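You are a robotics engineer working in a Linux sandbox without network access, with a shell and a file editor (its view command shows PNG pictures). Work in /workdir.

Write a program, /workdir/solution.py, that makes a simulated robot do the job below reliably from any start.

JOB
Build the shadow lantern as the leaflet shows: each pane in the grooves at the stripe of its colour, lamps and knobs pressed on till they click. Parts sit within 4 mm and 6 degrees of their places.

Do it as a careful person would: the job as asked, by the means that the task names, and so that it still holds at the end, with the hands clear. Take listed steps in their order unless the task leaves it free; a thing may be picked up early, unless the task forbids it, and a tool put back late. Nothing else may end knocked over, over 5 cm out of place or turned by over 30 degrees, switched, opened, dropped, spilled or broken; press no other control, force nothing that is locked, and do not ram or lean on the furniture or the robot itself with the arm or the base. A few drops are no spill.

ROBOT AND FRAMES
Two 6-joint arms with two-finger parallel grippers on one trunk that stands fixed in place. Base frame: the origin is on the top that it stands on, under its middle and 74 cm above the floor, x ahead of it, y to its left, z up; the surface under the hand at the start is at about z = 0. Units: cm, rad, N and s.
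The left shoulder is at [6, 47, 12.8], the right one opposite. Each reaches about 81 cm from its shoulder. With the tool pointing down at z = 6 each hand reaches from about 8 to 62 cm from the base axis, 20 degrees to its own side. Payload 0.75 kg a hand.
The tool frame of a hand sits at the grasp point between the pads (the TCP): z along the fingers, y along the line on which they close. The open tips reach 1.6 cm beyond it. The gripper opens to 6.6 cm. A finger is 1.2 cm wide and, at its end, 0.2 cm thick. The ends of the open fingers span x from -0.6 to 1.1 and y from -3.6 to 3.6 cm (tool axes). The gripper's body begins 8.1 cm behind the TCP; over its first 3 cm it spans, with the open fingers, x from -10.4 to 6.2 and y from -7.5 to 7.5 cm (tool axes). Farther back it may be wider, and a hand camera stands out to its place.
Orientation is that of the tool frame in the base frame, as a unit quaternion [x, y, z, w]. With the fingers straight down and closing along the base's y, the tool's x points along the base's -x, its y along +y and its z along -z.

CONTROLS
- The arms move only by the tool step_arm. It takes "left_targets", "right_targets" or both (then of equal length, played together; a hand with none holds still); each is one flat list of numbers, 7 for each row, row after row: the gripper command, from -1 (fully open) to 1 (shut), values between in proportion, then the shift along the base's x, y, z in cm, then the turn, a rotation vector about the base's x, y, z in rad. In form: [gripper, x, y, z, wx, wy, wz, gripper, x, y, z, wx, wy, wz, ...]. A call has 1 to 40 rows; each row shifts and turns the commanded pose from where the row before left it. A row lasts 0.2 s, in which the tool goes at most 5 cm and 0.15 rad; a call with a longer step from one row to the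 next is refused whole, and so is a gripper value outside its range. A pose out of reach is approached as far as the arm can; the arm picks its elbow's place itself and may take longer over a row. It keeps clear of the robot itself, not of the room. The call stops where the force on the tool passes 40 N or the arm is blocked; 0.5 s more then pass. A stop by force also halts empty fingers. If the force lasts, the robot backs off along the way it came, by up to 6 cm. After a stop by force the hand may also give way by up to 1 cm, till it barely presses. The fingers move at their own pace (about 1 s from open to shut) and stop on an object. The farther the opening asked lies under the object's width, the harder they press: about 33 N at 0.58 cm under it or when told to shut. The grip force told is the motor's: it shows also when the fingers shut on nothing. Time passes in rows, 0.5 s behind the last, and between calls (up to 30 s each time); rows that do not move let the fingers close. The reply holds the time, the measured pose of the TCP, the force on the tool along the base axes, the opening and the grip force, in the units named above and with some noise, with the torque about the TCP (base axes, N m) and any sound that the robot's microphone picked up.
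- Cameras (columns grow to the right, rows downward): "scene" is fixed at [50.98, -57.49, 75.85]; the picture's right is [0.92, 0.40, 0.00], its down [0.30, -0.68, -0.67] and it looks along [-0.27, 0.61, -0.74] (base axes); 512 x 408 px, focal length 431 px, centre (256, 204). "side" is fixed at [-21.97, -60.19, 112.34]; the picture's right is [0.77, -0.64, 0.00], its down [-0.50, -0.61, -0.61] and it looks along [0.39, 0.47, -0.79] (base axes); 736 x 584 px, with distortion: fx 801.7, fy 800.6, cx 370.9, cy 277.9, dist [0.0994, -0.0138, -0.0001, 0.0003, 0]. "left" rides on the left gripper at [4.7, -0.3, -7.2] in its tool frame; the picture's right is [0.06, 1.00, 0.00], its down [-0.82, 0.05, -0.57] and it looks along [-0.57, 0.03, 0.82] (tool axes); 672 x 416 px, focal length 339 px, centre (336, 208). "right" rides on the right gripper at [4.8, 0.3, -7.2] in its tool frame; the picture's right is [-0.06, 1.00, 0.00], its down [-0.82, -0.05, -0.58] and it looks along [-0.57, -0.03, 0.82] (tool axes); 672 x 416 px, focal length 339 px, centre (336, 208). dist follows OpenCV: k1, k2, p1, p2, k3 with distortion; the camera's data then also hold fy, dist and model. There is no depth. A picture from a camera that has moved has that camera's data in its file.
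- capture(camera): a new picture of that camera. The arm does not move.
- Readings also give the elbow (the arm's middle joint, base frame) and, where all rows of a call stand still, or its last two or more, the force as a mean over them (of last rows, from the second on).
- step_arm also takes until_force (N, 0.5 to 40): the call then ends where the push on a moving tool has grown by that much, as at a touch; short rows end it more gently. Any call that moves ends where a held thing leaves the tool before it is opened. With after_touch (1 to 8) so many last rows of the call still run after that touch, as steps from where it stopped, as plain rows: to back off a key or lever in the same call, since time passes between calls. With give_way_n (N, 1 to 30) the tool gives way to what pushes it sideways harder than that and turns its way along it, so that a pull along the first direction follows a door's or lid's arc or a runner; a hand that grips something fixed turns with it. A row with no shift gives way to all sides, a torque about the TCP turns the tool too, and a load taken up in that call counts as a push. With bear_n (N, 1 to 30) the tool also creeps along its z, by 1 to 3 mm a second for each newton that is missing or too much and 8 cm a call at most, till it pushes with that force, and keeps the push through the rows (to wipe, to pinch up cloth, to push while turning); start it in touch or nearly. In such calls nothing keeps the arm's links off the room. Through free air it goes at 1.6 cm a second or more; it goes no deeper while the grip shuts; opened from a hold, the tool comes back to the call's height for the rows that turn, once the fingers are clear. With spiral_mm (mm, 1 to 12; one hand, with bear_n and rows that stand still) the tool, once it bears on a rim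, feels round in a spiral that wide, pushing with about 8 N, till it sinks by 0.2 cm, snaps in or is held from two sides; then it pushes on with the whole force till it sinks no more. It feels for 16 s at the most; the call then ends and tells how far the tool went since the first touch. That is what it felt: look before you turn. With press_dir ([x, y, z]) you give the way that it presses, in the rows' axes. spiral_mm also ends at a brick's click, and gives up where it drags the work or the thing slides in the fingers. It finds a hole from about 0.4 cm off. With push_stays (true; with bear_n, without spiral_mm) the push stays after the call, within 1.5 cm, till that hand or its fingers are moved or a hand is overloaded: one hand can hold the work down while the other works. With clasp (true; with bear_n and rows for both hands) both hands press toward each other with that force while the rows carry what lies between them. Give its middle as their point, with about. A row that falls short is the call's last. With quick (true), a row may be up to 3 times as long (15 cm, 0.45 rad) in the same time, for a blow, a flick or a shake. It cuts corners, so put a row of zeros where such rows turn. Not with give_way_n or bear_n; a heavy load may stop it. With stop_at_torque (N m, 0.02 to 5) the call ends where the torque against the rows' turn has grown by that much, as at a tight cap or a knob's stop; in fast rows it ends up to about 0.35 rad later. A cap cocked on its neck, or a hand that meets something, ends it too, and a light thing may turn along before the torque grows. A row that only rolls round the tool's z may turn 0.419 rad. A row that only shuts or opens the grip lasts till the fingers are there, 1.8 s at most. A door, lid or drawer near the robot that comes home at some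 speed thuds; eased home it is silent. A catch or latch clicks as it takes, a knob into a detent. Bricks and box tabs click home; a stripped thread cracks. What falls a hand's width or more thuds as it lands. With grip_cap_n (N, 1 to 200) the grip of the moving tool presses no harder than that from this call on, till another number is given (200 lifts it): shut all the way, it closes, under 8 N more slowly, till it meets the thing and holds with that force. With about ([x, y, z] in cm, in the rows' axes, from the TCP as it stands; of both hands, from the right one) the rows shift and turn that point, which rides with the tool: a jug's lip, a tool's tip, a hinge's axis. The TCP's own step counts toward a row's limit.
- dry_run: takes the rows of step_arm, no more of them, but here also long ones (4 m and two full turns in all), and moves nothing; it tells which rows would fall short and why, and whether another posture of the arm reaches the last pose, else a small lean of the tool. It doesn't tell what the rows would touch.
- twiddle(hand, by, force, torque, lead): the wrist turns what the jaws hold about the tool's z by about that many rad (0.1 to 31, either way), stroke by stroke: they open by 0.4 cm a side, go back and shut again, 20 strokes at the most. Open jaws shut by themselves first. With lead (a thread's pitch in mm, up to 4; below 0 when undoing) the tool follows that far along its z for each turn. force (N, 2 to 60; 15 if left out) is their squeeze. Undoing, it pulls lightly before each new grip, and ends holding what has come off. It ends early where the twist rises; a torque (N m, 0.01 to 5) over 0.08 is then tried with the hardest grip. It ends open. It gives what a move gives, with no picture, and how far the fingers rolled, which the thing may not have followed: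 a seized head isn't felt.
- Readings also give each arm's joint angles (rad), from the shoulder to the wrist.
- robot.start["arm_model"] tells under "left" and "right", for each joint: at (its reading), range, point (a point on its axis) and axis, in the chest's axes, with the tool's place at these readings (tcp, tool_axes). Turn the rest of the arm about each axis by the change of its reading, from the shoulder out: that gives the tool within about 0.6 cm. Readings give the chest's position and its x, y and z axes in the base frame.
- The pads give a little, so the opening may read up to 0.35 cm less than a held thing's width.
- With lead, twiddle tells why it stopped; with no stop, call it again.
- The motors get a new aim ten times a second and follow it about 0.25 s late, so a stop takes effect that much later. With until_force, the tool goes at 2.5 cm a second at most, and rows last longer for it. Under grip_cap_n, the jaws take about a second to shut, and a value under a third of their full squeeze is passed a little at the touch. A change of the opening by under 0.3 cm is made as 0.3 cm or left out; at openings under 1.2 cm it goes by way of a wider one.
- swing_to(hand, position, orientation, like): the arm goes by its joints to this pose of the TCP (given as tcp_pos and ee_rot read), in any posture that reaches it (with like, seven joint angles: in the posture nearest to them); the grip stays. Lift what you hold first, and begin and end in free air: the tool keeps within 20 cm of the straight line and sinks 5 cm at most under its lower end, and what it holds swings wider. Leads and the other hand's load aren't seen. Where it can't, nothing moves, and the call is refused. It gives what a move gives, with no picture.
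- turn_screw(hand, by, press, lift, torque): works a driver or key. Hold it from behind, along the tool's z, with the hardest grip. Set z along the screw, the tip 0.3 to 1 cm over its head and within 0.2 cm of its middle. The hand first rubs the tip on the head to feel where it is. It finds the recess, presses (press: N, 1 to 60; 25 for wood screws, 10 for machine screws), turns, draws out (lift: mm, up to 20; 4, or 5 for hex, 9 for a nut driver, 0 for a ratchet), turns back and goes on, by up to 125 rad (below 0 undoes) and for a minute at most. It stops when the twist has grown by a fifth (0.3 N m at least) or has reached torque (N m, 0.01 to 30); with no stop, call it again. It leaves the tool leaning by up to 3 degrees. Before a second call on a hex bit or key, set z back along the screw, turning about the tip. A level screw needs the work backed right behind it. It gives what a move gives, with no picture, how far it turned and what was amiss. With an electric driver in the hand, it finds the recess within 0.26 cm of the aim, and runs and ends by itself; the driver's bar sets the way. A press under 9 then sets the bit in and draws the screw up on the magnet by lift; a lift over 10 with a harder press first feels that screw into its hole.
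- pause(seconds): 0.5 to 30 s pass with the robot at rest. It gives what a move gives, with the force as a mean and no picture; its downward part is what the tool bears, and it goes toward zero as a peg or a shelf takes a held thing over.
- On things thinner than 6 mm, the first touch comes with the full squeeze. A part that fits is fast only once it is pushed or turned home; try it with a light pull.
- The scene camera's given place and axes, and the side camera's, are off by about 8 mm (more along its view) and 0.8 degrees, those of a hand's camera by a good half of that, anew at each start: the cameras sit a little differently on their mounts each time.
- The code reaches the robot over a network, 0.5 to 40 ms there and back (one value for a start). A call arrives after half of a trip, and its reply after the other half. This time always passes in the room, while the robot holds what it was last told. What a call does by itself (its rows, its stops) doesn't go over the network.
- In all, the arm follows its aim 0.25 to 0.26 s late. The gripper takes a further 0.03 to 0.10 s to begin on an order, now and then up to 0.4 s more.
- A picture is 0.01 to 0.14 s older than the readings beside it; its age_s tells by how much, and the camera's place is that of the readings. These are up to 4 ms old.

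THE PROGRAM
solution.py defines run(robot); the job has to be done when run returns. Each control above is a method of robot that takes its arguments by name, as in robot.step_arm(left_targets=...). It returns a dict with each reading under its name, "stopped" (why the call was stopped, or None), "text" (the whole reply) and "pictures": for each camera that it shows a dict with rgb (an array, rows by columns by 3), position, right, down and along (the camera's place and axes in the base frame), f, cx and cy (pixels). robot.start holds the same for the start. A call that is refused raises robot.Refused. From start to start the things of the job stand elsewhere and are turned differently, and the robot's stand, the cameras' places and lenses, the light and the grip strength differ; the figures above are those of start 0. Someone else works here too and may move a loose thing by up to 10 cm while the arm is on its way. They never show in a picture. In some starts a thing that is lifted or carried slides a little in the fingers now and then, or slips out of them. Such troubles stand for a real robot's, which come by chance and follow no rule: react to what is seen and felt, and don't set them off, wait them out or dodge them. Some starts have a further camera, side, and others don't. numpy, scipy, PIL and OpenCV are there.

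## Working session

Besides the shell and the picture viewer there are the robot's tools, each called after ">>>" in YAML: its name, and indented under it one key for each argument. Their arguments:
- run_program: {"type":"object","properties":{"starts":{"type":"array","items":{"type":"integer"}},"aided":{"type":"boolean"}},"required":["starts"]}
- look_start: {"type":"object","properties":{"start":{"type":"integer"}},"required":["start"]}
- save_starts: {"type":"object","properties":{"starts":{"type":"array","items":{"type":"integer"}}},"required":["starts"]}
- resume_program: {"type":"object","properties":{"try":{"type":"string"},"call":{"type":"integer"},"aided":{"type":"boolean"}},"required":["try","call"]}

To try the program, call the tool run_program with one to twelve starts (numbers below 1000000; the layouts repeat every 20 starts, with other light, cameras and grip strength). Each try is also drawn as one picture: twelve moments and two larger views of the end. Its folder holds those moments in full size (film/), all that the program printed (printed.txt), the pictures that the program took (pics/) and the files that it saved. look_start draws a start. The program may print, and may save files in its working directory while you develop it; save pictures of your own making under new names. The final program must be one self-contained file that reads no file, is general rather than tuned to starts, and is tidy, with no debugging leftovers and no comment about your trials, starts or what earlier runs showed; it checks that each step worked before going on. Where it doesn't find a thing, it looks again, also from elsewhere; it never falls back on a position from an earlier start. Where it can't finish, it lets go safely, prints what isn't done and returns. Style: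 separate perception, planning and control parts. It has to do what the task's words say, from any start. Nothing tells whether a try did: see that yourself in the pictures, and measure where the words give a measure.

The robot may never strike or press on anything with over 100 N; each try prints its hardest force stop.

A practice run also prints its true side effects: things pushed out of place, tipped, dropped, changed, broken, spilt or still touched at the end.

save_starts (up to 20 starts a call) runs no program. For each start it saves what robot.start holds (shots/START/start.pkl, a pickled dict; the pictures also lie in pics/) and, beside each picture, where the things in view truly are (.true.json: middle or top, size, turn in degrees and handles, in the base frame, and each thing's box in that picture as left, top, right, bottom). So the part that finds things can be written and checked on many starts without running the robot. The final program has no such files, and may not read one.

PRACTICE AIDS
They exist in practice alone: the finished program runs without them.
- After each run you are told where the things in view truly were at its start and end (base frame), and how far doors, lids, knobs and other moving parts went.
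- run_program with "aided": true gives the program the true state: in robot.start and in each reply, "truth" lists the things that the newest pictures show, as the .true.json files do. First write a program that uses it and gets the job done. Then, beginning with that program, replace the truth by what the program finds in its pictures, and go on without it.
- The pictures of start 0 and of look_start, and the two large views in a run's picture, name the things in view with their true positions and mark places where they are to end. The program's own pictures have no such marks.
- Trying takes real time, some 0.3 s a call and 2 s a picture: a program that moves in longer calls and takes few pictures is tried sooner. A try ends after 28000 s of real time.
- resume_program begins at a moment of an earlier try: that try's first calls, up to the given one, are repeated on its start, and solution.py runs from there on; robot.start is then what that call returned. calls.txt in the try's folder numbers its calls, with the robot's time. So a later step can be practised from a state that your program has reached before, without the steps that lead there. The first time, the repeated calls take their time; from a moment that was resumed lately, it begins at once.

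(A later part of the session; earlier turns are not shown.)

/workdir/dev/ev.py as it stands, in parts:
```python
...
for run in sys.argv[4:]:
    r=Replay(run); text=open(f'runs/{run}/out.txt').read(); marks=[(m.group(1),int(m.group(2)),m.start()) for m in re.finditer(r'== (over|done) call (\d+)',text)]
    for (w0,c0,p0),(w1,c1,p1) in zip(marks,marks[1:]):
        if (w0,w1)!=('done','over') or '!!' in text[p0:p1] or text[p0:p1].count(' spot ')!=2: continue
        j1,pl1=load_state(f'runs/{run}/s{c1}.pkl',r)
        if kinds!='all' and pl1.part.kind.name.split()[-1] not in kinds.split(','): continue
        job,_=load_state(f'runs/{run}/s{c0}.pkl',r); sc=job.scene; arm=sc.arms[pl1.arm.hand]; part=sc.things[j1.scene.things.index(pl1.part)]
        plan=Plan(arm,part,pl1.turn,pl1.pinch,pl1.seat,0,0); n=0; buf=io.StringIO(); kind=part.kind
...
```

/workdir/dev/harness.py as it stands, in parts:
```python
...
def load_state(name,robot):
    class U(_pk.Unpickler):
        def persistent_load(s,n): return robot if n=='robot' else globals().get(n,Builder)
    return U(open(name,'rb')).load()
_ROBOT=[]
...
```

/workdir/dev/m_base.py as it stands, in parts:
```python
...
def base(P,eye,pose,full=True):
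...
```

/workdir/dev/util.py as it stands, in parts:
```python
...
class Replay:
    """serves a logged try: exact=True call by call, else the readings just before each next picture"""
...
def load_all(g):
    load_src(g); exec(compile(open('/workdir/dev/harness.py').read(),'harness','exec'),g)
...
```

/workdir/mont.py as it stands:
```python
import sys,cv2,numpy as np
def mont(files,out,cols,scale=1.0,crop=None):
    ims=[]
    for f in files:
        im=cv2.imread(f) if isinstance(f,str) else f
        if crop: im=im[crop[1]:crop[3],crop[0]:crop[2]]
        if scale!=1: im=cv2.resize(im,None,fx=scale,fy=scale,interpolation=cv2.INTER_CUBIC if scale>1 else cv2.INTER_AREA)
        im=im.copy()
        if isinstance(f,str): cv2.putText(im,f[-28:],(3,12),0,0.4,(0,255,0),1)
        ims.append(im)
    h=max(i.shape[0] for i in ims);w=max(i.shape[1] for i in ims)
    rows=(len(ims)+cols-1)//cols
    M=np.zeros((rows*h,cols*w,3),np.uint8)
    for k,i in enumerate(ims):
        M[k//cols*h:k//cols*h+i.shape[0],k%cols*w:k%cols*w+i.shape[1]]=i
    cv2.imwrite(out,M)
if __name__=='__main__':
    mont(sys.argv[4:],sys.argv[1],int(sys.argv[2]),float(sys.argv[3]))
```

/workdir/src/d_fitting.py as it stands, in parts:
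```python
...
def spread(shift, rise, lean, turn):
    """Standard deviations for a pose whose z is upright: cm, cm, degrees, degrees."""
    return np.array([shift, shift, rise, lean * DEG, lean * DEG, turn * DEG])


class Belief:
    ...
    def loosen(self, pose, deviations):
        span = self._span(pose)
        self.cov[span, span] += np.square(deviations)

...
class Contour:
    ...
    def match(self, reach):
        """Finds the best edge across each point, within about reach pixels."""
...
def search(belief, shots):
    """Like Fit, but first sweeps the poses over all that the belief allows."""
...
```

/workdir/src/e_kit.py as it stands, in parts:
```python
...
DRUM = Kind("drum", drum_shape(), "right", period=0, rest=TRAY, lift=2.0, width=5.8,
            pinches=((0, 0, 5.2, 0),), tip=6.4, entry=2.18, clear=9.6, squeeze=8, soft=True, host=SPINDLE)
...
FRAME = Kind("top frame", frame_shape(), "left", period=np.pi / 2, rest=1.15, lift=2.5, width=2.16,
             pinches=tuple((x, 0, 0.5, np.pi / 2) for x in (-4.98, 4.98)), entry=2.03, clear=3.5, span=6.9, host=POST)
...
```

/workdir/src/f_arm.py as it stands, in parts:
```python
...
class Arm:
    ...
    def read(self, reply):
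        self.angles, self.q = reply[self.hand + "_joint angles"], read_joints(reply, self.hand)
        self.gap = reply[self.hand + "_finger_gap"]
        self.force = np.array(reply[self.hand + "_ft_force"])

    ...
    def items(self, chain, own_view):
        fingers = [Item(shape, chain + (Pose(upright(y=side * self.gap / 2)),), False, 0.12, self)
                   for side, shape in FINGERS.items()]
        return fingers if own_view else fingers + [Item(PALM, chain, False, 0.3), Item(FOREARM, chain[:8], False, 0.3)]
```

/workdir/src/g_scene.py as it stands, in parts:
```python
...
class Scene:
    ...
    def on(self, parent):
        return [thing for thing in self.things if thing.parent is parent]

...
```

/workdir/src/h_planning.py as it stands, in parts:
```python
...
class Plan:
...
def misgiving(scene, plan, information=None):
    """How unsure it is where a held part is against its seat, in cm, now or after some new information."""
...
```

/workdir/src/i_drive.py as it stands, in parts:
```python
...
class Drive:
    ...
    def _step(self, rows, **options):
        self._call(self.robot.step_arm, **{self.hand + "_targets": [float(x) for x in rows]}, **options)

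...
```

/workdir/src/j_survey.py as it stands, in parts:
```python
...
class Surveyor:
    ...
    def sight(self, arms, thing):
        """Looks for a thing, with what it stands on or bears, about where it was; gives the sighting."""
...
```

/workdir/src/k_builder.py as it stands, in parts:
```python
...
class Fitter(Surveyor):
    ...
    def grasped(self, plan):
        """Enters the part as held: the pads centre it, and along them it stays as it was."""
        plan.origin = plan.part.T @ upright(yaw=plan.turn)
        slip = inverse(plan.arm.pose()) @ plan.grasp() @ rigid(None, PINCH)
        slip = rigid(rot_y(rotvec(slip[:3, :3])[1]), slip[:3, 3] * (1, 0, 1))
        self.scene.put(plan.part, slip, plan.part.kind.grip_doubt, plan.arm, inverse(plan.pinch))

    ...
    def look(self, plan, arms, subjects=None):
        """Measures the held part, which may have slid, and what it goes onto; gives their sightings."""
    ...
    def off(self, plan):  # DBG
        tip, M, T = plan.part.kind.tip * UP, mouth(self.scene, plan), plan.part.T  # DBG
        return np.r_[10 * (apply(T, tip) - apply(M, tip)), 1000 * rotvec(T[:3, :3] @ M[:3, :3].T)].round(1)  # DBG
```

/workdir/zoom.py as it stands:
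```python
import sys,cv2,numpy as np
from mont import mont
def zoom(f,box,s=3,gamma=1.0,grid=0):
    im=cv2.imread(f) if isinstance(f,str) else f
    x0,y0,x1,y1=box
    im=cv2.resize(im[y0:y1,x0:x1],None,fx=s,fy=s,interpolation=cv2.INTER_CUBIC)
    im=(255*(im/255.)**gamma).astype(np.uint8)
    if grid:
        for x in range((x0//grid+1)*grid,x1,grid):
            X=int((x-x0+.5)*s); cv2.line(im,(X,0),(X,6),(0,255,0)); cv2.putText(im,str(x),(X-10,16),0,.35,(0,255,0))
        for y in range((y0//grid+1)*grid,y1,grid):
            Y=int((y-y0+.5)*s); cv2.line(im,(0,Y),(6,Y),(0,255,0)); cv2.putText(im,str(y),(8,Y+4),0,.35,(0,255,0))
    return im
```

```bash
cd /workdir && sed -n 426,547p runs/037_start651/out.txt | cut -c1-210; cat dev/rp.py; ls -d src_old*
```

```text
knob left tilt 0 cost 1.3 [ 4.91 -4.91 14.22]
  spot left knob [[0.8, 46.0]] [17.959 27.338  1.599]
  grasp error [ 0.121  0.036  0.098 -0.002  0.002 -0.004]  gap 1.5 error [ 0.088  0.011  0.101 -0.     0.     0.002]
      jump 0/42      jump 1/41  spot right base [[0.98, 138.0], [1.0, 4.0], [0.62, 8.0], [0.0, 0.0], [1.0, 64.0], [0.0, 0.0], [0.0, 0.0], [0.81, 30.0], [0.0, 0.0], [0.0, 0.0], [0.99, 70.0], [0.99, 72.0], [0.5, 
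  look left [[0.84, 25.0], [1.0, 42.0], [0.91, 31.0]] doubt 0.121 grip [-0.147  0.02  -0.208 -0.001  0.004  0.   ] off [  1.7  -0.2  17.5   7.1   6.2 -12.8]
  look left [[0.83, 25.0], [1.0, 43.0], [0.88, 26.0]] doubt 0.100 grip [-0.147  0.021 -0.211 -0.001  0.006  0.   ] off [ 0.8 -0.8  6.1 11.2  6.5  2.2]
      jump! 9/8  look right [[0.88, 17.0], [0.0, 0.0], [0.64, 16.0]] doubt 0.471 grip [-0.15   0.021 -0.206 -0.001  0.007 -0.   ] off [ 5.7 -3.   6.  12.   7.4 -3.8]
  look right [[0.94, 17.0], [0.0, 0.0], [0.96, 67.0]] doubt 0.092 grip [-0.151  0.022 -0.205 -0.     0.007 -0.   ] off [  5.3  -3.6   6.8   9.3   5.6 -12.9]
  look right [[0.75, 16.0], [0.0, 0.0], [0.6, 16.0]] doubt 0.072 grip [-0.152  0.022 -0.205 -0.     0.007 -0.   ] off [  5.6  -3.4   7.5   8.6   4.6 -14.5]
  == over call 693 clock 1342.8 true [([16.6, -4.6, 15.5], [14.2, 16.7], -130.0, 0)] mine [27.465  3.862 17.381] base [([22.1, -0.6, 1.9], -98.0)] [21.411 -0.073 -0.094] drag [ 6. 14.  6.  3.  2.  2.]
   peck 0 [-0. -0.]    hover [ 0.1  0.1 -0. ]
      sink 0.22 [-0.   0.2 -0.7  1.9  1.1  1.2] F -0.6
      sink 0.37 [ 0.3 -0.4 -1.  -8.8 -4.1  3.9] F 5.8
   peck 1 [ 0. -0.]    hover [ 0.4 -0.  -1. ]
      sink 0.22 [ 0.6  0.5 -0.8 -2.4 -2.8 -2.4] F -0.6
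      sink 0.38 [  0.9  -0.7  -1.1 -10.3  -5.4   1.6] F 7.6
   peck 2 [-0.2  0.6]    hover [0.2 0.2 0.6]
      sink 0.22 [ 0.2  0.3 -0.9 -4.6 -2.   1.5] F 4.5
      jump -3/10      jump 11/13  look left right [[0.89, 44.0], [1.0, 47.0], [0.64, 45.0]] doubt 0.072 grip [-0.212  0.028 -0.166 -0.001  0.013 -0.   ] off [-1.4  1.2 10.8 14.4 17.5 18.1]
   peck 3 [-0.4 -0.8]    hover [-1.   0.3 -1.5]    hover [ 0.4  0.9 -0.9]
      sink 0.22 [ 0.4 -0.3 -1.3  1.9 -0.7 -1.8] F -0.4
      sink 0.43 [ 0.7 -1.3 -2.3 -5.  -3.8  4. ] F 3.6
      sink 0.58 [ 1.2 -2.  -2.6 -8.4 -5.5  4.3] F 7.2
  look left [[0.88, 26.0], [1.0, 39.0], [0.8, 38.0]] doubt 0.136 grip [-0.195  0.025 -0.186 -0.002  0.026 -0.   ] off [ 0.2  0.1 13.8  6.1  2.5  4.1]
      jump 1/8  look right [[0.92, 12.0], [0.0, 0.0], [0.36, 14.0]] doubt 0.131 grip [-0.199  0.025 -0.18  -0.002  0.025 -0.   ] off [ 0.  -0.1 13.5  6.1  2.   5.4]
      jump! 11/8  look right [[0.95, 24.0], [0.0, 0.0], [0.57, 9.0]] doubt 0.133 grip [-0.323  0.027 -0.035 -0.003  0.011  0.   ] off [ 1.1 -1.5 12.1 -6.9 -7.4  5.5]
  look right [[0.71, 7.0], [0.0, 0.0], [0.8, 15.0]] doubt 0.110 grip [-0.31   0.029 -0.073 -0.003  0.016  0.   ] off [ 0.5 -0.8 12.9  1.3 -1.6  4.9]
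  == over call 717 clock 1383.0 true [([16.6, -4.8, 15.5], [14.2, 16.7], -130.0, 0)] mine [27.008  4.1   17.9  ] base [([22.1, -0.6, 1.9], -98.0)] [21.53  -0.193 -0.118] drag [ 6. 13.  6.  3.  2.  4.]
   peck 0 [-0.  0.]    hover [-0.5 -0.4  0.5]
      sink 0.22 [ 0.3 -0.  -1.3 -0.4 -2.8  1.7] F 0.4
      sink 0.43 [ 0.6 -0.3 -2.4 -3.3 -3.7  1.6] F 3.4
      sink 0.58 [  0.7  -1.5  -2.6 -10.2  -2.9   2.6] F 10.1
   peck 1 [-0. -0.]    hover [0.5 0.9 0.5]    hover [-0.4 -0.5  0.7]
      sink 0.22 [ 0.1  0.2 -2.2 -0.   0.3  3.9] F 2.7
      sink 0.52 [ 0.9 -0.4 -2.2 -7.2 -5.6  0.1] F 3.2
      sink 0.67 [  1.2  -1.   -2.4 -10.9  -7.2  -0.5] F 6.6
   peck 2 [0.6 0.2]    hover [-0.4  0.5 -0.1]
      sink 0.22 [ 0.1  0.5 -2.1  0.2  0.4 -0.3] F 1.9
      sink 0.51 [ 0.8 -0.4 -2.3 -6.  -4.4 -0.4] F 7.0
      jump 3/13  look left right [[0.94, 32.0], [1.0, 43.0], [0.65, 51.0]] doubt 0.089 grip [-0.275  0.032 -0.063 -0.005  0.054 -0.   ] off [ 0.1  1.9 11.1 31.8 16.8  0.3]
   peck 3 [-0.8  0.3]    hover [ 0.  -0.1  0.2]
      sink 0.22 [-0.7  0.5 -2.  -4.6 -2.   2.8] F -0.7
      sink 0.50 [-0.1 -0.6 -2.5 -9.1 -4.6  2.6] F 6.1
   peck 4 [ 0.4 -0.9]    hover [-0.5  0.1  0.2]
      sink 0.22 [ 0.4 -1.6 -2.2 -2.5 -1.4  2.3] F 3.6
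      sink 0.52 [ 0.7 -2.  -2.2 -8.5 -4.5  2.9] F 5.6
   peck 5 [0.4 1.1]    hover [1.7 1.3 2. ]    hover [-1.9 -1.3 -0.4]    hover [ 0.1  0.  -0.9]
      sink 0.22 [ 0.   1.1 -0.1  0.7  0.7 -1.7] F 1.1
      sink 0.37 [-0.1  1.2 -1.2  1.1  1.  -1.8] F -0.6
      sink 0.52 [ 0.3  0.7 -2.5 -1.8 -0.5 -1.7] F 4.8
      sink 0.67 [ 0.7  0.  -2.5 -5.4 -2.1 -1.6] F 5.5
  look left [[0.96, 25.0], [1.0, 33.0], [0.78, 49.0]] doubt 0.139 grip [-0.28   0.03  -0.048 -0.006  0.054  0.   ] off [ 0.7  0.3 11.3 -0.6  0.3  1.2]
  look right [[0.87, 15.0], [0.0, 0.0], [0.75, 16.0]] doubt 0.082 grip [-0.297  0.032 -0.02  -0.006  0.053  0.   ] off [ 1.1 -0.7 10.8  0.  -1.4  0.3]
  look right [[0.69, 16.0], [0.0, 0.0], [0.76, 20.0]] doubt 0.072 grip [-0.295  0.032 -0.022 -0.007  0.052  0.   ] off [ 1.  -0.7 10.9 -2.3 -1.3  0.6]
      jump 5/8  look right [[0.87, 15.0], [0.0, 0.0], [0.2, 15.0]] doubt 0.071 grip [-0.291  0.031 -0.027 -0.007  0.048  0.   ] off [ 1.  -0.4 11.3 -5.5 -3.4  0.8]
  == over call 753 clock 1435.6 true [([16.6, -4.8, 15.5], [14.2, 16.7], -130.0, 0)] mine [27.055  4.151 17.743] base [([22.1, -0.6, 1.9], -98.0)] [21.502 -0.181 -0.116] drag [ 3. 13.  7.  2.  2.  3.]
   peck 0 [ 0. -0.]    hover [ 1.1 -0.4 -1. ]    hover [0.8 0.1 1.9]
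      sink 0.22 [ 0.7  0.1 -2.3 -4.3 -3.1  1.6] F 2.1
      sink 0.53 [  1.2  -0.8  -2.4 -11.2  -6.3   2.2] F 7.6
   peck 1 [0. 0.]    hover [ 0.2  1.1 -1.1]    hover [ 0.   0.4 -1.2]
      sink 0.22 [ 0.2 -0.  -1.6  0.8  2.1  7.3] F -0.2
      sink 0.46 [ 0.6 -1.  -2.2 -4.8 -4.2  4.4] F 2.4
      sink 0.61 [ 1.3 -1.9 -2.6 -9.7 -7.2  2. ] F 7.0
   peck 2 [-0.5 -0.3]    hover [ 0.   0.9 -2.2]    hover [ 0.3 -0.3  3.2]    hover [-0.1 -0.2 -0.6]
      sink 0.22 [-0.5 -0.1 -1.4 -1.2 -0.9  3.5] F -0.2
      sink 0.44 [-0.  -1.2 -2.4 -5.  -2.9  3.4] F 4.8
      sink 0.59 [ 0.2 -1.6 -2.5 -6.4 -3.7  3.5] F 7.4
      jump 0/13  look left right [[0.83, 40.0], [1.0, 37.0], [0.64, 60.0]] doubt 0.069 grip [-0.302  0.028  0.002 -0.009  0.049  0.   ] off [-0.8  0.1  9.8  1.5 -0.5  1.3]
   peck 3 [ 0.8 -0.2]    hover [-0.1  0.3 -0.5]
      sink 0.22 [ 0.5  0.6 -1.6  1.2 -0.4  0.1] F 0.2
      sink 0.46 [ 1.  -0.4 -2.6 -2.8 -2.6 -0. ] F 5.6
      sink 0.61 [ 1.3 -1.4 -2.5 -8.  -4.8 -0.2] F 9.5
   peck 4 [-0.6  0.8]    hover [0.2 0.3 0.5]
      sink 0.22 [-0.2  1.  -1.9 -1.5 -2.1  1.8] F 0.7
      sink 0.49 [-0.   0.5 -2.6 -2.7 -2.9 -1.4] F 4.1
   peck 5 [-0.2 -1.2]    hover [0.1 0.7 1.4]
      sink 0.22 [-0.5 -1.2 -2.2  0.9 -0.4 -1.2] F 0.4
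      sink 0.52 [-0.6 -1.5 -2.3 -0.9  0.6 -0.7] F 2.0
      sink 0.67 [-0.1 -2.  -2.2 -3.7 -1.1 -0.5] F 3.2
      sink 0.82 [  1.2  -3.7  -2.7 -11.2  -6.9  -0.9] F 11.2
      jump 0/13  look left right [[0.88, 41.0], [1.0, 35.0], [0.67, 61.0]] doubt 0.067 grip [-0.309  0.028 -0.008 -0.01   0.051  0.   ] off [-0.2 -0.2 11.3  1.2 -0.5 -1.6]
   peck 6 [1.  0.9]    hover [-0.5 -0.2 -0.2]
      sink 0.22 [ 0.6 -0.  -1.  -2.6  1.  -2.7] F -1.0
      sink 0.40 [ 1.5 -0.7 -2.3 -6.1 -2.6  3.6] F 1.3
      sink 0.55 [ 1.5 -1.1 -2.3 -7.6 -2.8  3.4] F 4.5
   peck 7 [-1.5  0.1]    hover [-1.   0.   3.2]    hover [-0.2 -0.3 -1.7]
      sink 0.22 [-1.7 -0.8 -0.8 -1.1  0.2  0.7] F -0.6
      sink 0.38 [-1.  -1.8 -2.3 -8.8 -3.7  0.8] F 4.0
      sink 0.53 [ -0.9  -1.9  -2.4 -10.1  -4.3   0.9] F 7.9
   peck 8 [ 1.1 -1.1]    hover [ 0.  -0.1 -0.5]
      sink 0.22 [ 1.4 -1.3 -2.  -2.4 -2.8  1.7] F 0.4
      sink 0.50 [  1.5  -2.7  -2.4 -10.7  -2.8   2.9] F 7.7
      jump 1/13  look left right [[0.87, 40.0], [1.0, 33.0], [0.61, 63.0]] doubt 0.071 grip [-0.3    0.026 -0.02  -0.011  0.051  0.   ] off [ 0.8  0.6 11.6 -3.4 -2.6  2.5]
   peck 9 [-0.1  1.7]    hover [ 0.2 -0.1 -2. ]
      sink 0.22 [-0.2  1.9 -0.5  2.4 -0.7 -0.8] F 0.3
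      sink 0.37 [-0.3  2.3 -2.   3.8  0.1 -0.7] F -0.7
      sink 0.52 [ 0.1  1.7 -2.1  1.3 -1.5  0.7] F 1.7
      sink 0.67 [ 0.4  0.7 -2.3 -7.6 -4.1  1.5] F 6.8
Setback: the knob does not find its seat.
!! the knob does not find its seat call 807
      jump 1/59  spot right base [[1.0, 167.0], [0.0, 0.0], [0.9, 21.0], [0.99, 11.0], [1.0, 109.0], [0.86, 7.0], [0.0, 0.0], [0.78, 75.0], [0.0, 0.0], [0.0, 0.0], [0.97, 82.0], [0.99, 74.0], [0.92, 13.0], [0.9
      jump -3/8  look left [[0.62, 24.0]] doubt 0.702 grip [-0.295  0.018 -0.092 -0.011  0.044  0.   ] off [-123.7  184.    85.2 -418.1 -223.9 -234. ]
      jump 3/41  spot right base [[0.96, 135.0], [0.97, 4.0], [0.79, 8.0], [0.0, 0.0], [1.0, 64.0], [1.0, 4.0], [0.0, 0.0], [0.85, 29.0], [0.0, 0.0], [0.0, 0.0], [0.97, 69.0], [0.98, 71.0], [0.6, 10.0], [0.86, 
  look left [[0.84, 25.0], [1.0, 39.0], [0.88, 45.0]] doubt 0.143 grip [-0.276  0.014 -0.08  -0.008  0.053  0.   ] off [ 4.4  3.8 11.9 15.9 26.9 -5.8]
  look left [[0.91, 23.0], [1.0, 34.0], [0.85, 40.0]] doubt 0.115 grip [-0.266  0.016 -0.093 -0.009  0.053  0.   ] off [ 2.  -1.1  6.9  3.4  5.5 -1.2]
  look right [[0.82, 17.0], [0.0, 0.0], [0.99, 64.0]] doubt 0.080 grip [-0.213  0.01  -0.168 -0.01   0.039  0.   ] off [ 1.3 -0.3  9.  -8.7 -3.2 -2.1]
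  look right [[0.81, 16.0], [0.0, 0.0], [0.51, 16.0]] doubt 0.089 grip [-0.207  0.009 -0.177 -0.01   0.035  0.   ] off [  1.   -0.3   9.4 -13.1  -6.7  -2.5]
  look right [[1.0, 17.0], [0.0, 0.0], [0.61, 14.0]] doubt 0.064 grip [-0.195  0.009 -0.194 -0.01   0.033  0.   ] off [  0.5   0.2   9.4 -17.5  -9.5  -2.5]
  == over call 827 clock 1548.1 true [([16.6, -4.8, 15.5], [14.2, 16.7], -130.0, 0)] mine [27.443  3.895 17.546] base [([22.1, -0.6, 1.9], -98.0)] [21.845 -0.359 -0.111] drag [ 2. 15.  8.  3.  2.  3.]
   peck 0 [-0. -0.]    hover [ 0.9 -1.   0.3]    hover [-0.1 -0.3  0.9]
      sink 0.22 [-0.4  0.9 -3.2  1.1  1.2  7.5] F 0.1
      sink 0.62 [-0.9  0.8 -6.4  2.1  0.6  4.1] F 0.8
      sink 1.03 [ -0.4   0.1 -11.1   3.6   1.3   1.9] F 0.6
      sink 1.53 [ -0.3  -0.7 -11.1  -6.6  -2.7   1.2] F 5.9
    push 10 [ -0.7  -0.2 -11.3  -7.   -3.    1.8] F [ 1.2 -0.5  9.1]
    push 15 [ -0.9   0.7 -11.5  -1.9  -1.8   2.1] F [-1.1  1.9 13.6]
    push 20 [ -0.5   0.5 -11.8  -1.7  -3.3   1.9] F [ 0.   0.1 17.9]
      text ['heard: snap']
    push 25 [  0.    0.9 -13.    0.   -4.8   1. ] F [ 0.5  0.4 21.3]
      jump 2/66      jump 2/65      jump -1/62  spot left right knob [[1.0, 33.0], [0.77, 36.0], [0.92, 46.0], [0.47, 43.0], [1.0, 29.0], [1.0, 13.0], [0.63, 30.0], [0.76, 212.0], [0.0, 0.0], [0.0, 0.0], [0.02,
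  confirm [ 0.85 64.  ] [ 0.001 -0.001  0.038  0.     0.     0.   ]
  == done call 843 clock 1569.3 true [([16.6, -4.8, 15.5], [14.2, 16.7], -130.0, 0)] mine [27.427  3.849 15.347] base [([22.1, -0.6, 1.9], -98.0)] [21.838 -0.36  -0.112] drag [ 2. 14.  7.  3.  2.  3.]
# rp.py RUN [patch]: exact replay of a logged try with the sources in SRCDIR; logs the strain of each accepted fit
from util import *
import io,contextlib,time,inspect as _insp
src=os.environ.get('SRCDIR','src')
for f in sorted(glob.glob(f'/workdir/{src}/*.py')): exec(compile(open(f).read(),f,'exec'),globals())
exec(compile(open('/workdir/dev/harness.py').read(),'harness','exec'),globals())
exec(open('/workdir/dev/x_fault.py').read().split('@experiment')[0],globals())
class Exact(Replay):
    n=0; first=0; clock=0
    def _next(s,name):
        e=s.log[s.k]; assert e[1]==name,(s.k,e[1],name); s.k+=1; s.n=s.k; s.truth=e[3].get('truth') or s.truth; return e[3]
    def step_arm(s,**kw): return s._next('step_arm')
    def swing_to(s,**kw): return s._next('swing_to')
    def capture(s,camera):
        assert s.log[s.k][1]=='capture',s.k
        r=Replay.capture(s,camera); s.n=s.k; s.truth=r.get('truth') or s.truth; return r
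class Refused(Exception): pass
Exact.Refused=Refused
def mark(*a): pass
rec=[]; _acc=Belief.accept
def accept(self,fit):
    fr=[f.function for f in _insp.stack()[1:6]]; n=14*6+12
    arm=np.r_[0:96]; t=fit.twists[arm]; a=t@np.linalg.solve(self.cov[np.ix_(arm,arm)],t)
    rec.append((robot.n,fr[1],fr[2],fit.strain,a,sum(len(c) for c in fit.contours),sorted({getattr(getattr(c.item.owner,'kind',None),'name','arm') for c in fit.contours}))); _acc(self,fit)
Belief.accept=accept
if __name__=='__main__':
  for run_ in sys.argv[1:]:
    robot=Exact(run_); _ROBOT[:]=[robot]; rec.clear(); t=time.time(); buf=io.StringIO()
    try:
        with contextlib.redirect_stdout(buf): (Faulty if 'FAULT' in open(f'runs/{run_}/out.txt').read() else Builder)(robot).build()
    except BaseException as e: print('ended',repr(e))
    print(run_,robot.k,len(robot.log),time.time()-t); pickle.dump(rec,open(f'/tmp/rp_{run_}.pkl','wb'))
src_old1
src_old2
src_old3
src_old4
src_old5
src_old6
src_old7
```

```bash
cd /workdir && cat dev/t16.py; ls -d runs/0[34]*/ | tr '\n' ' '; echo; dev/p - <<'EOF'
import glob,re,collections,numpy as np,ast
st=collections.defaultdict(list); jumps=collections.defaultdict(list); pecks=collections.defaultdict(list)
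for f in sorted(glob.glob('runs/03[4-9]*/out.txt')+glob.glob('runs/04*/out.txt')):
    txt=open(f).read()
    if 'FAULT' in txt: continue
    kind=None
    for l in txt.split('\n'):
        m=re.match(r'(lamp|spindle|drum|vane wheel|post|red pane|yellow pane|top frame|knob) (left|right) tilt',l)
        if m: kind=m.group(1).split()[-1]; hand=m.group(2); pecks[kind].append([f,0])
        if kind and ' peck ' in l: pecks[kind][-1][1]+=1
        m=re.search(r'look (left right|left|right) (\[\[.*?\]\])',l)
        if m and kind:
            v=ast.literal_eval(m.group(2))
            if len(v)>1:
                st[kind,m.group(1)==hand].append(sum(x[1] for x in v[1:]))
                if 'jump!' in l: jumps[kind].append((f[5:17],l.strip()[:150]))
for k,v in sorted(st.items()): print(k,len(v),np.percentile(v,[1,5,25,50,90]))
for k,v in pecks.items(): print(k,len(v),np.bincount([x[1] for x in v]))
for k,v in jumps.items():
    print(k,len(v))
    for x in v[:14]: print('   ',*x)
EOF
```

```text
from util import *
import collections
res=collections.defaultdict(list)
W={'lamp':1.45,'spindle':1.2,'drum':5.84,'vane wheel':5.62,'post':1.76,'pane':.3,'top frame':2.16,'knob':1.7}
for f in sorted(glob.glob(f'/workdir/runs/{sys.argv[1]}_*/out.txt')):
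    t=open(f).read(); print(f.split('/')[-2],[l for l in t.split('\n') if l.startswith(('Setback','Not fin','The lantern','Trace'))])
    for m in re.finditer(r'spring (.*) gap ([\d.]+) \[(.*?)\] \[(.*?)\] \[(.*?)\]',t):
        k=m.group(1).replace('red ','').replace('yellow ',''); v=lambda i:[float(x) for x in m.group(i).split()]
        res[k].append((float(m.group(2)),*v(3),*v(4),*v(5)))
for k,v in res.items():
    a=np.array(v); margin=(a[:,0]-W[k])/2-abs(a[:,4])
    print(f'{k:10s} n={len(a)} share min {a[:,1].min():.2f} |y| mm p50/90/max',(10*np.percentile(abs(a[:,4]),[50,90,100])).round(1),'|dx|',(10*np.percentile(abs(a[:,6]),[50,100])).round(1),'margin mm lowest',(10*np.sort(margin)[:5]).round(1))
runs/030_start402/ runs/030_start403/ runs/030_start407/ runs/030_start410/ runs/030_start413/ runs/030_start414/ runs/030_start416/ runs/030_start417/ runs/030_start418/ runs/030_start419/ runs/031_start0/ runs/032_start501/ runs/032_start503/ runs/032_start505/ runs/032_start508/ runs/032_start510/ runs/032_start511/ runs/032_start514/ runs/032_start516/ runs/032_start517/ runs/032_start519/ runs/033_start602/ runs/033_start604/ runs/033_start606/ runs/033_start609/ runs/033_start612/ runs/033_start615/ runs/034_start700/ runs/034_start701/ runs/034_start702/ runs/034_start703/ runs/034_start704/ runs/034_start705/ runs/034_start706/ runs/034_start707/ runs/034_start708/ runs/034_start709/ runs/035_start630/ runs/035_start631/ runs/035_start633/ runs/035_start635/ runs/035_start637/ runs/035_start639/ runs/036_start633/ runs/036_start639/ runs/036_start642/ runs/036_start644/ runs/036_start646/ runs/037_start650/ runs/037_start651/ runs/037_start652/ runs/037_start653/ runs/038_start710/ runs/038_start711/ runs/038_start712/ runs/038_start713/ runs/038_start714/ runs/038_start715/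 runs/038_start716/ runs/038_start717/ runs/038_start718/ runs/038_start719/ runs/039_start711/ runs/040_start711/ runs/041_start711/ runs/041_start803/ runs/041_start806/ runs/041_start809/ runs/041_start814/ runs/041_start818/ runs/041_start831/ runs/041_start851/ runs/042_start711/ runs/043_start920/ runs/043_start921/ runs/043_start922/ runs/043_start923/ runs/043_start924/ runs/043_start925/ runs/043_start926/ runs/043_start927/ runs/043_start928/ runs/043_start929/ runs/044_start924/ runs/045_start927/ runs/046_start930/ runs/046_start931/ runs/046_start932/ runs/046_start933/ runs/046_start934/ runs/046_start935/ runs/046_start936/ runs/046_start937/ runs/046_start938/ runs/046_start939/ runs/048_start931/ 
('drum', False) 19 [119.42 133.1  163.   175.   191.4 ]
('drum', True) 36 [ 50.35  72.   137.   157.   200.  ]
('frame', False) 43 [ 91.1  99.  125.5 151.  263.6]
('frame', True) 36 [ 0.   0.   4.   9.5 37. ]
('knob', False) 118 [ 10.    11.85  36.    67.   133.2 ]
('knob', True) 147 [  0.    5.   14.   33.  161.8]
('lamp', False) 46 [396.9  426.   442.25 459.5  516.5 ]
('lamp', True) 72 [238.97 247.   273.   299.5  349.  ]
('pane', False) 170 [106.   124.35 149.25 177.   347.1 ]
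('pane', True) 144 [ 0.    0.   45.75 63.   95.7 ]
('post', False) 146 [ 71.85 134.5  217.75 283.   389.5 ]
('post', True) 146 [  0.     0.    38.25 130.   219.  ]
('spindle', False) 39 [363.9 382.3 405.5 435.  457.4]
('spindle', True) 36 [234.45 242.   263.75 288.   314.5 ]
('wheel', False) 36 [ 24.75  29.5   66.75  93.5  175.5 ]
('wheel', True) 38 [123.92 134.85 142.25 158.5  177.7 ]
lamp 36 [ 0 31  2  2  1]
spindle 18 [ 0 13  3  2]
drum 18 [ 0 14  3  1]
wheel 19 [ 0 16  2  1]
post 72 [ 0 47 19  4  0  2]
pane 72 [ 0 71  1]
frame 18 [ 0 18]
knob 72 [ 0 70  1  0  0  1]
post 2
    034_start700 jump! 15/14  look right [[0.83, 124.0], [0.98, 246.0]] doubt 0.071 grip [ 0.005  0.006 -0.112  0.011  0.013  0.003] off [ -0.5  -2.2   9.4 -33.5   9.8
    041_start851 jump! 37/18  look left [[0.93, 162.0], [0.94, 130.0]] doubt 0.050 grip [0.108 0.009 1.114 0.002 0.007 0.002] off [ 1.1  0.7 12.6  3.7 -0.2 -1.1]
wheel 1
    034_start701 jump! 20/16  look right [[0.92, 145.0], [1.0, 171.0], [0.0, 0.0]] doubt 0.088 grip [ 0.206  0.003 -0.528 -0.001 -0.007 -0.   ] off [-1.9 -0.6 15.4  1.
pane 3
    034_start702 jump! 42/24      jump -52/15  look left [[1.0, 282.0], [0.0, 0.0], [0.89, 63.0], [0.83, 65.0]] doubt 0.051 grip [ 0.083  0.006  0.162 -0.003  0.074  0
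    041_start803 jump! 32/21      jump 3/18  look left [[0.99, 239.0], [0.0, 0.0], [0.89, 64.0], [0.86, 112.0]] doubt 0.080 grip [ 0.125 -0.035  0.129  0.01   0.056 -0
    041_start818 jump 3/9      jump! 25/11  look right [[0.72, 38.0], [1.0, 38.0], [0.0, 0.0], [1.0, 10.0]] doubt 0.402 grip [ 0.227  0.004  0.072  0.002  0.007 -0.004
frame 2
    034_start704 jump -2/21      jump! 20/15  look right [[0.87, 251.0], [0.0, 0.0], [0.0, 0.0], [0.92, 71.0], [1.0, 15.0], [0.67, 45.0]] doubt 0.058 grip [ 0.055 -0.0
    041_start711 jump! 41/26  look right [[0.81, 317.0], [1.0, 4.0], [0.97, 67.0], [0.88, 85.0], [0.95, 28.0], [0.0, 0.0]] doubt 0.049 grip [-0.092  0.011 -0.092 -0.00
knob 1
    034_start704 jump! 14/9  look right [[0.94, 17.0], [0.0, 0.0], [0.77, 31.0]] doubt 0.215 grip [-0.006  0.    -0.091 -0.002 -0.001  0.001] off [ 3.  -2.1  8.1  7.2 
spindle 1
    034_start709 jump! 16/13  look left [[0.95, 94.0], [0.92, 402.0]] doubt 0.158 grip [-0.17   0.014  0.033 -0.003  0.025  0.   ] off [ -0.7  -1.8  10.8 -14.5  10.   
drum 1
    034_start709 jump! 226/28  look left right [[0.93, 348.0], [0.96, 275.0], [1.0, 11.0]] doubt 0.083 grip [-0.209 -0.006 -0.314  0.002  0.106  0.002] off [ -0.    1.
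```

```bash
cd /workdir && cat dev/util.py | head -80; nproc; for r in runs/03[2-7]*/ runs/04[01]*/; do echo -n "$r:$(ls $r | grep -c '^s[0-9]*.pkl') "; done; cat dev/x_fault.py
```

```text
import sys,glob,json,pickle,re,os
import numpy as np, cv2
np.set_printoptions(linewidth=200,suppress=True,precision=3)
sys.path[:0]=['/workdir/dev','/workdir']
from mont import mont
from zoom import zoom
def load_src(g,upto='z'):
    for f in sorted(glob.glob('/workdir/src/*.py')):
        if os.path.basename(f)[0]<=upto: exec(compile(open(f).read(),f,'exec'),g)
def picfile(f):
    j=json.load(open(f[:-4]+'.json')); j['rgb']=cv2.imread(f)[...,::-1]; return j
def camT(p):
    R=np.array([p['right'],p['down'],p['along']]).T; u,_,v=np.linalg.svd(R); T=np.eye(4); T[:3,:3]=u@v; T[:3,3]=p['position']; return T
def sub(f,a,b,n=1):
    s=open(f).read(); assert a in s,(f,a); open(f,'w').write(s.replace(a,b) if n==0 else s.replace(a,b,n))
def overlay(shot,fit,s=2,box=None,gamma=.7,hull=False):
    im=cv2.resize(shot.rgb[...,::-1].astype(np.uint8),None,fx=s,fy=s,interpolation=cv2.INTER_CUBIC); im=(255*(im/255.)**gamma).astype(np.uint8)
    for c in (fit.contours if hasattr(fit,'contours') else fit):
        if c.shot is not shot: continue
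        T=shot.placed[c.item]; px=shot.pixels(c.points@T[:3,:3].T+T[:3,3])
        for u,h in zip(px,c.hits()):
            cv2.circle(im,(int((u[0]+.5)*s*8-4),int((u[1]+.5)*s*8-4)),7,(0,255,0) if h>.3 else (255,0,255),-1,cv2.LINE_AA,3)
    if box is not None: im=im[max(0,int(box[1]*s)):int(box[3]*s),max(0,int(box[0]*s)):int(box[2]*s)]
    return im
class Replay:
    """serves a logged try: exact=True call by call, else the readings just before each next picture"""
    Refused=Exception
    def __init__(s,run,exact=False,first=0):
        s.dir=glob.glob(f'/workdir/runs/{run}')[0]; s.start,s.log=pickle.load(open(s.dir+'/log.pkl','rb')); s.k=first; s.exact=exact
        s.files=sorted(f for f in glob.glob(s.dir+'/pics/*.png') if not os.path.basename(f).startswith('000_')); s.files.sort(key=lambda f:int(os.path.basename(f).split('_')[0]))
        caps=[i for i,e in enumerate(s.log) if e[1]=='capture']; s.file=dict(zip(caps,s.files[len(s.files)-len(caps):])); s.truth=s.start.get('truth')
    def nextcap(s):
        while s.log[s.k][1]!='capture': s.k+=1
    def step_arm(s,**kw):
        if s.exact: s.k+=1; return s.log[s.k-1][3]
        j=s.k
        while j<len(s.log) and s.log[j][1]!='capture': j+=1
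        while s.log[j-1][1]=='capture': j-=1
        return s.log[j-1][3]
    def capture(s,camera):
        s.nextcap(); rep=s.log[s.k][3]; assert camera in rep['pictures'],('camera differs',s.k)
        p=dict(rep['pictures'][camera]); p['rgb']=cv2.imread(s.file[s.k])[...,::-1]; s.k+=1; s.lastfile=s.file[s.k-1]
        return dict(rep,pictures={camera:p})
def load_all(g):
    load_src(g); exec(compile(open('/workdir/dev/harness.py').read(),'harness','exec'),g)
def plot(panels,out='v/a.png',cols=3,W=440,H=340):
    """panels: list of (title,[(x,y,line),...])"""
    ims=[]; C=[(0,0,220),(220,0,0),(0,150,0),(0,150,220),(200,0,200),(0,0,0),(150,150,0)]
    for title,series in panels:
        im=np.full((H,W,3),255,np.uint8); X=np.concatenate([np.ravel(s[0]) for s in series]); Y=np.concatenate([np.ravel(s[1]) for s in series])
        lo=np.array([X.min(),Y.min()],float); hi=np.array([X.max(),Y.max()],float); m=(hi-lo)*.04+1e-9; lo-=m; hi+=m
        f=lambda x,y:(int(40+(x-lo[0])/(hi[0]-lo[0])*(W-45)),int(H-20-(y-lo[1])/(hi[1]-lo[1])*(H-35)))
        for k in (0,1):
            st=10**np.floor(np.log10((hi[k]-lo[k])/2.5)); st*=1 if (hi[k]-lo[k])/st<10 else 2 if (hi[k]-lo[k])/st<18 else 5
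            for v in np.arange(np.ceil(lo[k]/st),hi[k]/st)*st:
                a,b=(f(v,lo[1]),f(v,hi[1])) if k==0 else (f(lo[0],v),f(hi[0],v)); cv2.line(im,a,b,(225,225,225))
                cv2.putText(im,'%g'%round(v,6),(a[0]-10,H-5) if k==0 else (0,a[1]+4),0,.38,(0,0,0))
        for s,c in zip(series,C*9):
            P=[f(x,y) for x,y in zip(np.ravel(s[0]),np.ravel(s[1]))]
            for p in P: cv2.circle(im,p,2,c,-1)
            if len(s)>2 and s[2]:
                for p,q in zip(P,P[1:]): cv2.line(im,p,q,c,1,cv2.LINE_AA)
        cv2.putText(im,title,(45,12),0,.45,(0,0,0)); ims.append(im)
    mont(ims,out,cols)
def fused(rep,h,g):
    T=g['read_pose'](rep,h); j=np.delete(rep[h+'_joint angles'],2)*((-1,1,1,-1,1,-1) if h=='left' else 1); F=g['forward'](h,j); J=g['jacobian'](h,j,F[:3,3])
    w=np.array([100]*3+[1000]*3); r=np.r_[T[:3,3]-F[:3,3],g['rotvec'](T[:3,:3]@F[:3,:3].T)]
    A=J*w[:,None]; return j+np.linalg.solve(A.T@A+np.eye(6)/.00055**2,A.T@(r*w))
def between(f,a,b,new):
    s=open(f).read(); i=s.index(a); j=s.index(b,i) if b else len(s); open(f,'w').write(s[:i]+new+s[j:])
SRC={c:(glob.glob(f'/workdir/src/{c}_*.py') or [None])[0] for c in 'abcdefghijkl'}
2
runs/032_start501/:36 runs/032_start503/:36 runs/032_start505/:36 runs/032_start508/:36 runs/032_start510/:36 runs/032_start511/:37 runs/032_start514/:36 runs/032_start516/:36 runs/032_start517/:9 runs/032_start519/:36 runs/033_start602/:36 runs/033_start604/:32 runs/033_start606/:28 runs/033_start609/:34 runs/033_start612/:36 runs/033_start615/:36 runs/034_start700/:36 runs/034_start701/:37 runs/034_start702/:36 runs/034_start703/:36 runs/034_start704/:36 runs/034_start705/:37 runs/034_start706/:36 runs/034_start707/:37 runs/034_start708/:36 runs/034_start709/:36 runs/035_start630/:36 runs/035_start631/:36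 runs/035_start633/:18 runs/035_start635/:36 runs/035_start637/:36 runs/035_start639/:36 runs/036_start633/:37 runs/036_start639/:36 runs/036_start642/:36 runs/036_start644/:39 runs/036_start646/:36 runs/037_start650/:36 runs/037_start651/:39 runs/037_start652/:16 runs/037_start653/:36 runs/040_start711/:0 runs/041_start711/:36 runs/041_start803/:36 runs/041_start806/:36 runs/041_start809/:36 runs/041_start814/:36 runs/041_start818/:37 runs/041_start831/:36 runs/041_start851/:36 class Faulty(Builder):
    """Shifts the program's own belief about a thing, so that the search for a moved thing gets exercised."""
    faults=None
    def fetch(self, kind, seat):
        sc=self.scene
        if self.faults is None:
            self.rng=np.random.default_rng(int(abs(sc.base.T[0,3])*1e4)); r=self.rng
            self.faults={int(k):'part' for k in (r.choice([0,1]),r.choice([2,3,4]),r.choice([5,7,9,11,13,13]),r.choice([14,15,16,17]))}
            self.faults[int(r.choice([2,3,6,8,10,12,16]))]='base'
        what=self.faults.pop(len(self.seated),None)
        if what:
            part=plan_move(sc,self.unseated(kind),seat).part; thing=sc.base if what=='base' else part.parent or part
            T=thing.pose.T; family=[thing]+sc.on(thing); others=[t for t in sc.things if t not in family]
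            area=AREAS['base'] if what=='base' else sc.before_leaflet(AREAS[thing.kind.hand])
            for _ in range(300):
                d=self.rng.uniform(1.5,10)*heading(self.rng.uniform(0,6.3)); thing.pose.T=thing.pose.mean=shifted(T,d)@upright(yaw=self.rng.uniform(-.3,.3))
                if all(lo+4<v<hi-2 for v,(lo,hi) in zip(thing.middle,area)) and all(f.hull().distance(o.hull(),1)>.8 for o in others for f in family):
                    print('!! FAULT',thing.kind.name,d.round(1),'call',CALLS()); break
            else: thing.pose.T=thing.pose.mean=T
        super().fetch(kind, seat)
@experiment
def run(robot):
    print(_os.getcwd()); Faulty(robot).build()
```

```bash
cd /workdir && cat > dev/t18.py <<'EOF'
# t18.py KIND runs...: shadow replay of one step with other landmarks; prints the believed offset once the part is truly in
from util import *
import io,contextlib
load_all(globals())
exec(open('/workdir/dev/x_fault.py').read().split('@experiment')[0],globals())
def mark(*a): pass
name=sys.argv[1]; extra_kind={'knob':FRAME,'wheel':DRUM}[name]
def shadow(run,c0,c1,c2,more):
    robot=Replay(run); robot.first=0; _ROBOT[:]=[robot]; robot.n=0
    j1,p1=load_state(f'runs/{run}/s{c1}.pkl',robot); job,_=load_state(f'runs/{run}/s{c0}.pkl',robot); sc=job.scene
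    if len(sc.things)!=len(j1.scene.things): return None
    job.__class__=Builder
    part=sc.things[j1.scene.things.index(p1.part)]; arm=sc.arms[p1.arm.hand]
    plan=Plan(arm,part,p1.turn,p1.pinch,p1.seat,p1.lift,p1.cost)
    subjects=job.subjects(plan)+[t for t in sc.on(sc.base) if t.kind is extra_kind and more]
    phase=0; offs=[]; buf=io.StringIO()
    with contextlib.redirect_stdout(buf):
      for k in range(c0,c2):
        n,nm,kw,rep=robot.log[k]
        if nm=='capture':
            if k>=c1: break
            robot.k=k; a=sc.arms[kw['camera']]
            if phase==0: job.sight([a],part)
            elif phase==1: job.sight([a],sc.base); phase=2
            else:
                if phase==2: sc.belief.loosen(part.pose,.5*part.kind.grip_doubt); sc.belief.loosen(sc.base.pose,spread(0.05,0,0,0.3)); phase=3
                job.look(plan,[a],subjects)
        else:
            rows=kw.get(arm.hand+'_targets')
            if phase==3 and rows and len(rows)==7: break
            for a in sc.arms.values(): a.read(rep)
            if phase==0 and rows and len(rows)==7 and rows[0]>.99: job.grasped(plan); phase=1
            if k>=c1: offs.append((job.off(plan),arm.force[2]))
    inn=[o for o,f in offs if o[2]<-5 and f<9]
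    return (np.mean(inn,0)[:2] if inn else np.full(2,np.nan)),misgiving(sc,plan),offs[0][0][:2] if offs else None,buf.getvalue()
res=[]
for run in sys.argv[2:]:
    t=open(f'runs/{run}/out.txt').read(); ev=[]; kind=None
    for l in t.split('\n'):
        m=re.match(r'(lamp|spindle|drum|vane wheel|post|red pane|yellow pane|top frame|knob) (left|right) tilt',l)
        if m: kind=m.group(1).split()[-1]
        m=re.search(r'== (over|done) call (\d+)',l)
        if m: ev.append((kind,m.group(1),int(m.group(2))))
        if l.startswith('!!'): ev.append((kind,'!!',0))
    for i,(k,w,c) in enumerate(ev):
        if k==name and w=='over' and ev[i-1][1]=='done':
            c2=next(e[2] for e in ev[i+1:]+[(0,0,c+30)] if e[2])
            try: r=[shadow(run,ev[i-1][2],c,c2,more) for more in (0,1)]
            except Exception as e: print(run,c,'failed',repr(e)); continue
            if r[0] is None: continue
            print(run,c,'old',r[0][0].round(1),'%.3f'%r[0][1],'new',r[1][0].round(1),'%.3f'%r[1][1],'shift',(r[1][2]-r[0][2]).round(1),'jumps',[x[3].count('jump!') for x in r],flush=True)
            if os.environ.get('V'): print(r[1][3])
            res.append([x[0] for x in r])
a=np.array(res); print('rms old,new',np.sqrt(np.nanmean((a**2).sum(2),0)),'max',np.nanmax(np.linalg.norm(a,axis=2),0))
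EOF
time V=1 dev/p dev/t18.py knob 037_start651 2>&1 | cut -c1-220 | grep -v spot
```

```text
037_start651 624 old [-0.1  0.1] 0.115 new [-0.1  0.3] 0.112 shift [0.  0.3] jumps [0, 0]
  look left [[0.97, 29.0], [0.0, 0.0], [0.96, 30.0], [0.87, 101.0]] doubt 0.111 grip [-0.082  0.    -0.031 -0.001 -0.006  0.   ] off [ 4.1  0.  14.8  8.5  5.9  4.5]
      jump -0/15  look left [[0.93, 29.0], [0.0, 0.0], [0.85, 30.0], [0.86, 110.0]] doubt 0.086 grip [-0.072  0.005 -0.049 -0.002 -0.006  0.   ] off [ 1.9  1.9  4.8 12.2  5.2  1.9]
      jump 1/24  look right [[0.92, 24.0], [0.0, 0.0], [0.98, 60.0], [0.86, 219.0]] doubt 0.032 grip [-0.089  0.008 -0.021 -0.001 -0.004  0.   ] off [ 2.2  1.7  4.6 13.5  5.3  3.1]

037_start651 656 old [0.4 0.4] 0.127 new [1.1 1.2] 0.121 shift [0.6 0.6] jumps [0, 0]
  look left [[0.85, 28.0], [1.0, 21.0], [0.82, 11.0], [0.92, 134.0]] doubt 0.077 grip [-0.031  0.011 -0.132  0.002  0.    -0.   ] off [ 2.4  0.  16.3 12.   5.6 -4.2]
      jump 4/15  look left [[0.93, 29.0], [1.0, 22.0], [0.4, 5.0], [0.89, 114.0]] doubt 0.062 grip [-0.03   0.011 -0.136  0.003  0.002 -0.   ] off [2.9 0.3 3.7 6.6 5.3 6.9]
      jump 3/21  look right [[0.74, 19.0], [0.94, 16.0], [0.99, 69.0], [0.77, 145.0]] doubt 0.037 grip [-0.032  0.011 -0.133  0.003  0.003 -0.   ] off [2.9 0.3 4.  7.2 3.4 7.2]

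037_start651 693 old [nan nan] 0.100 new [nan nan] 0.078 shift [-5.4  3.3] jumps [1, 0]
      jump -7/20  look left [[0.84, 25.0], [1.0, 42.0], [0.73, 26.0], [0.69, 151.0]] doubt 0.073 grip [-0.147  0.021 -0.207 -0.001  0.004  0.   ] off [ 0.7 -0.2 18.4 10.  -1.3 -2.1]
      jump 1/19  look left [[0.83, 25.0], [1.0, 43.0], [0.95, 21.0], [0.64, 129.0]] doubt 0.060 grip [-0.147  0.021 -0.211 -0.001  0.006  0.   ] off [-0.1 -0.7  6.8 13.2 -0.7 12.6]
      jump -1/18  look right [[0.94, 18.0], [0.0, 0.0], [0.56, 18.0], [0.85, 173.0]] doubt 0.036 grip [-0.132  0.02  -0.235 -0.001  0.005  0.   ] off [-0.1 -0.6  7.1 12.3 -0.8 11.8]
      jump 3/22  look right [[1.0, 15.0], [0.0, 0.0], [1.0, 64.0], [0.58, 193.0]] doubt 0.048 grip [-0.132  0.021 -0.234 -0.001  0.005 -0.   ] off [-0.1 -0.3  8.  10.7 -2.6 11.8]
      jump 5/19  look right [[0.67, 15.0], [0.0, 0.0], [0.67, 15.0], [0.92, 178.0]] doubt 0.045 grip [-0.131  0.021 -0.237 -0.001  0.005 -0.   ] off [ 0.2 -0.1  8.8  9.7 -3.6 12.3]

037_start651 859 old [ 0.6 -0.2] 0.100 new [0.4 0.6] 0.097 shift [-0.2  0.7] jumps [0, 0]
  look left [[0.93, 27.0], [0.99, 130.0], [0.94, 36.0], [0.91, 97.0]] doubt 0.069 grip [-0.093 -0.007 -0.16   0.001 -0.003  0.   ] off [-0.6 -0.3 16.4  6.6  6.  -2.9]
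  look left [[0.9, 26.0], [0.99, 134.0], [0.89, 37.0], [0.93, 108.0]] doubt 0.056 grip [-0.095 -0.005 -0.155  0.002 -0.002  0.   ] off [-0.4 -0.6  8.2 -3.7  2.8  1.9]
      jump 8/26  look right [[0.93, 14.0], [1.0, 13.0], [0.78, 97.0], [0.8, 201.0]] doubt 0.040 grip [-0.13   0.002 -0.101  0.003  0.     0.   ] off [-0.3 -0.9  7.8 -1.8  1.9  1.7]

rms old,new [0.526 1.01 ] max [0.641 1.574]
real	0m14.530s
user	0m14.297s
sys	0m0.120s
```

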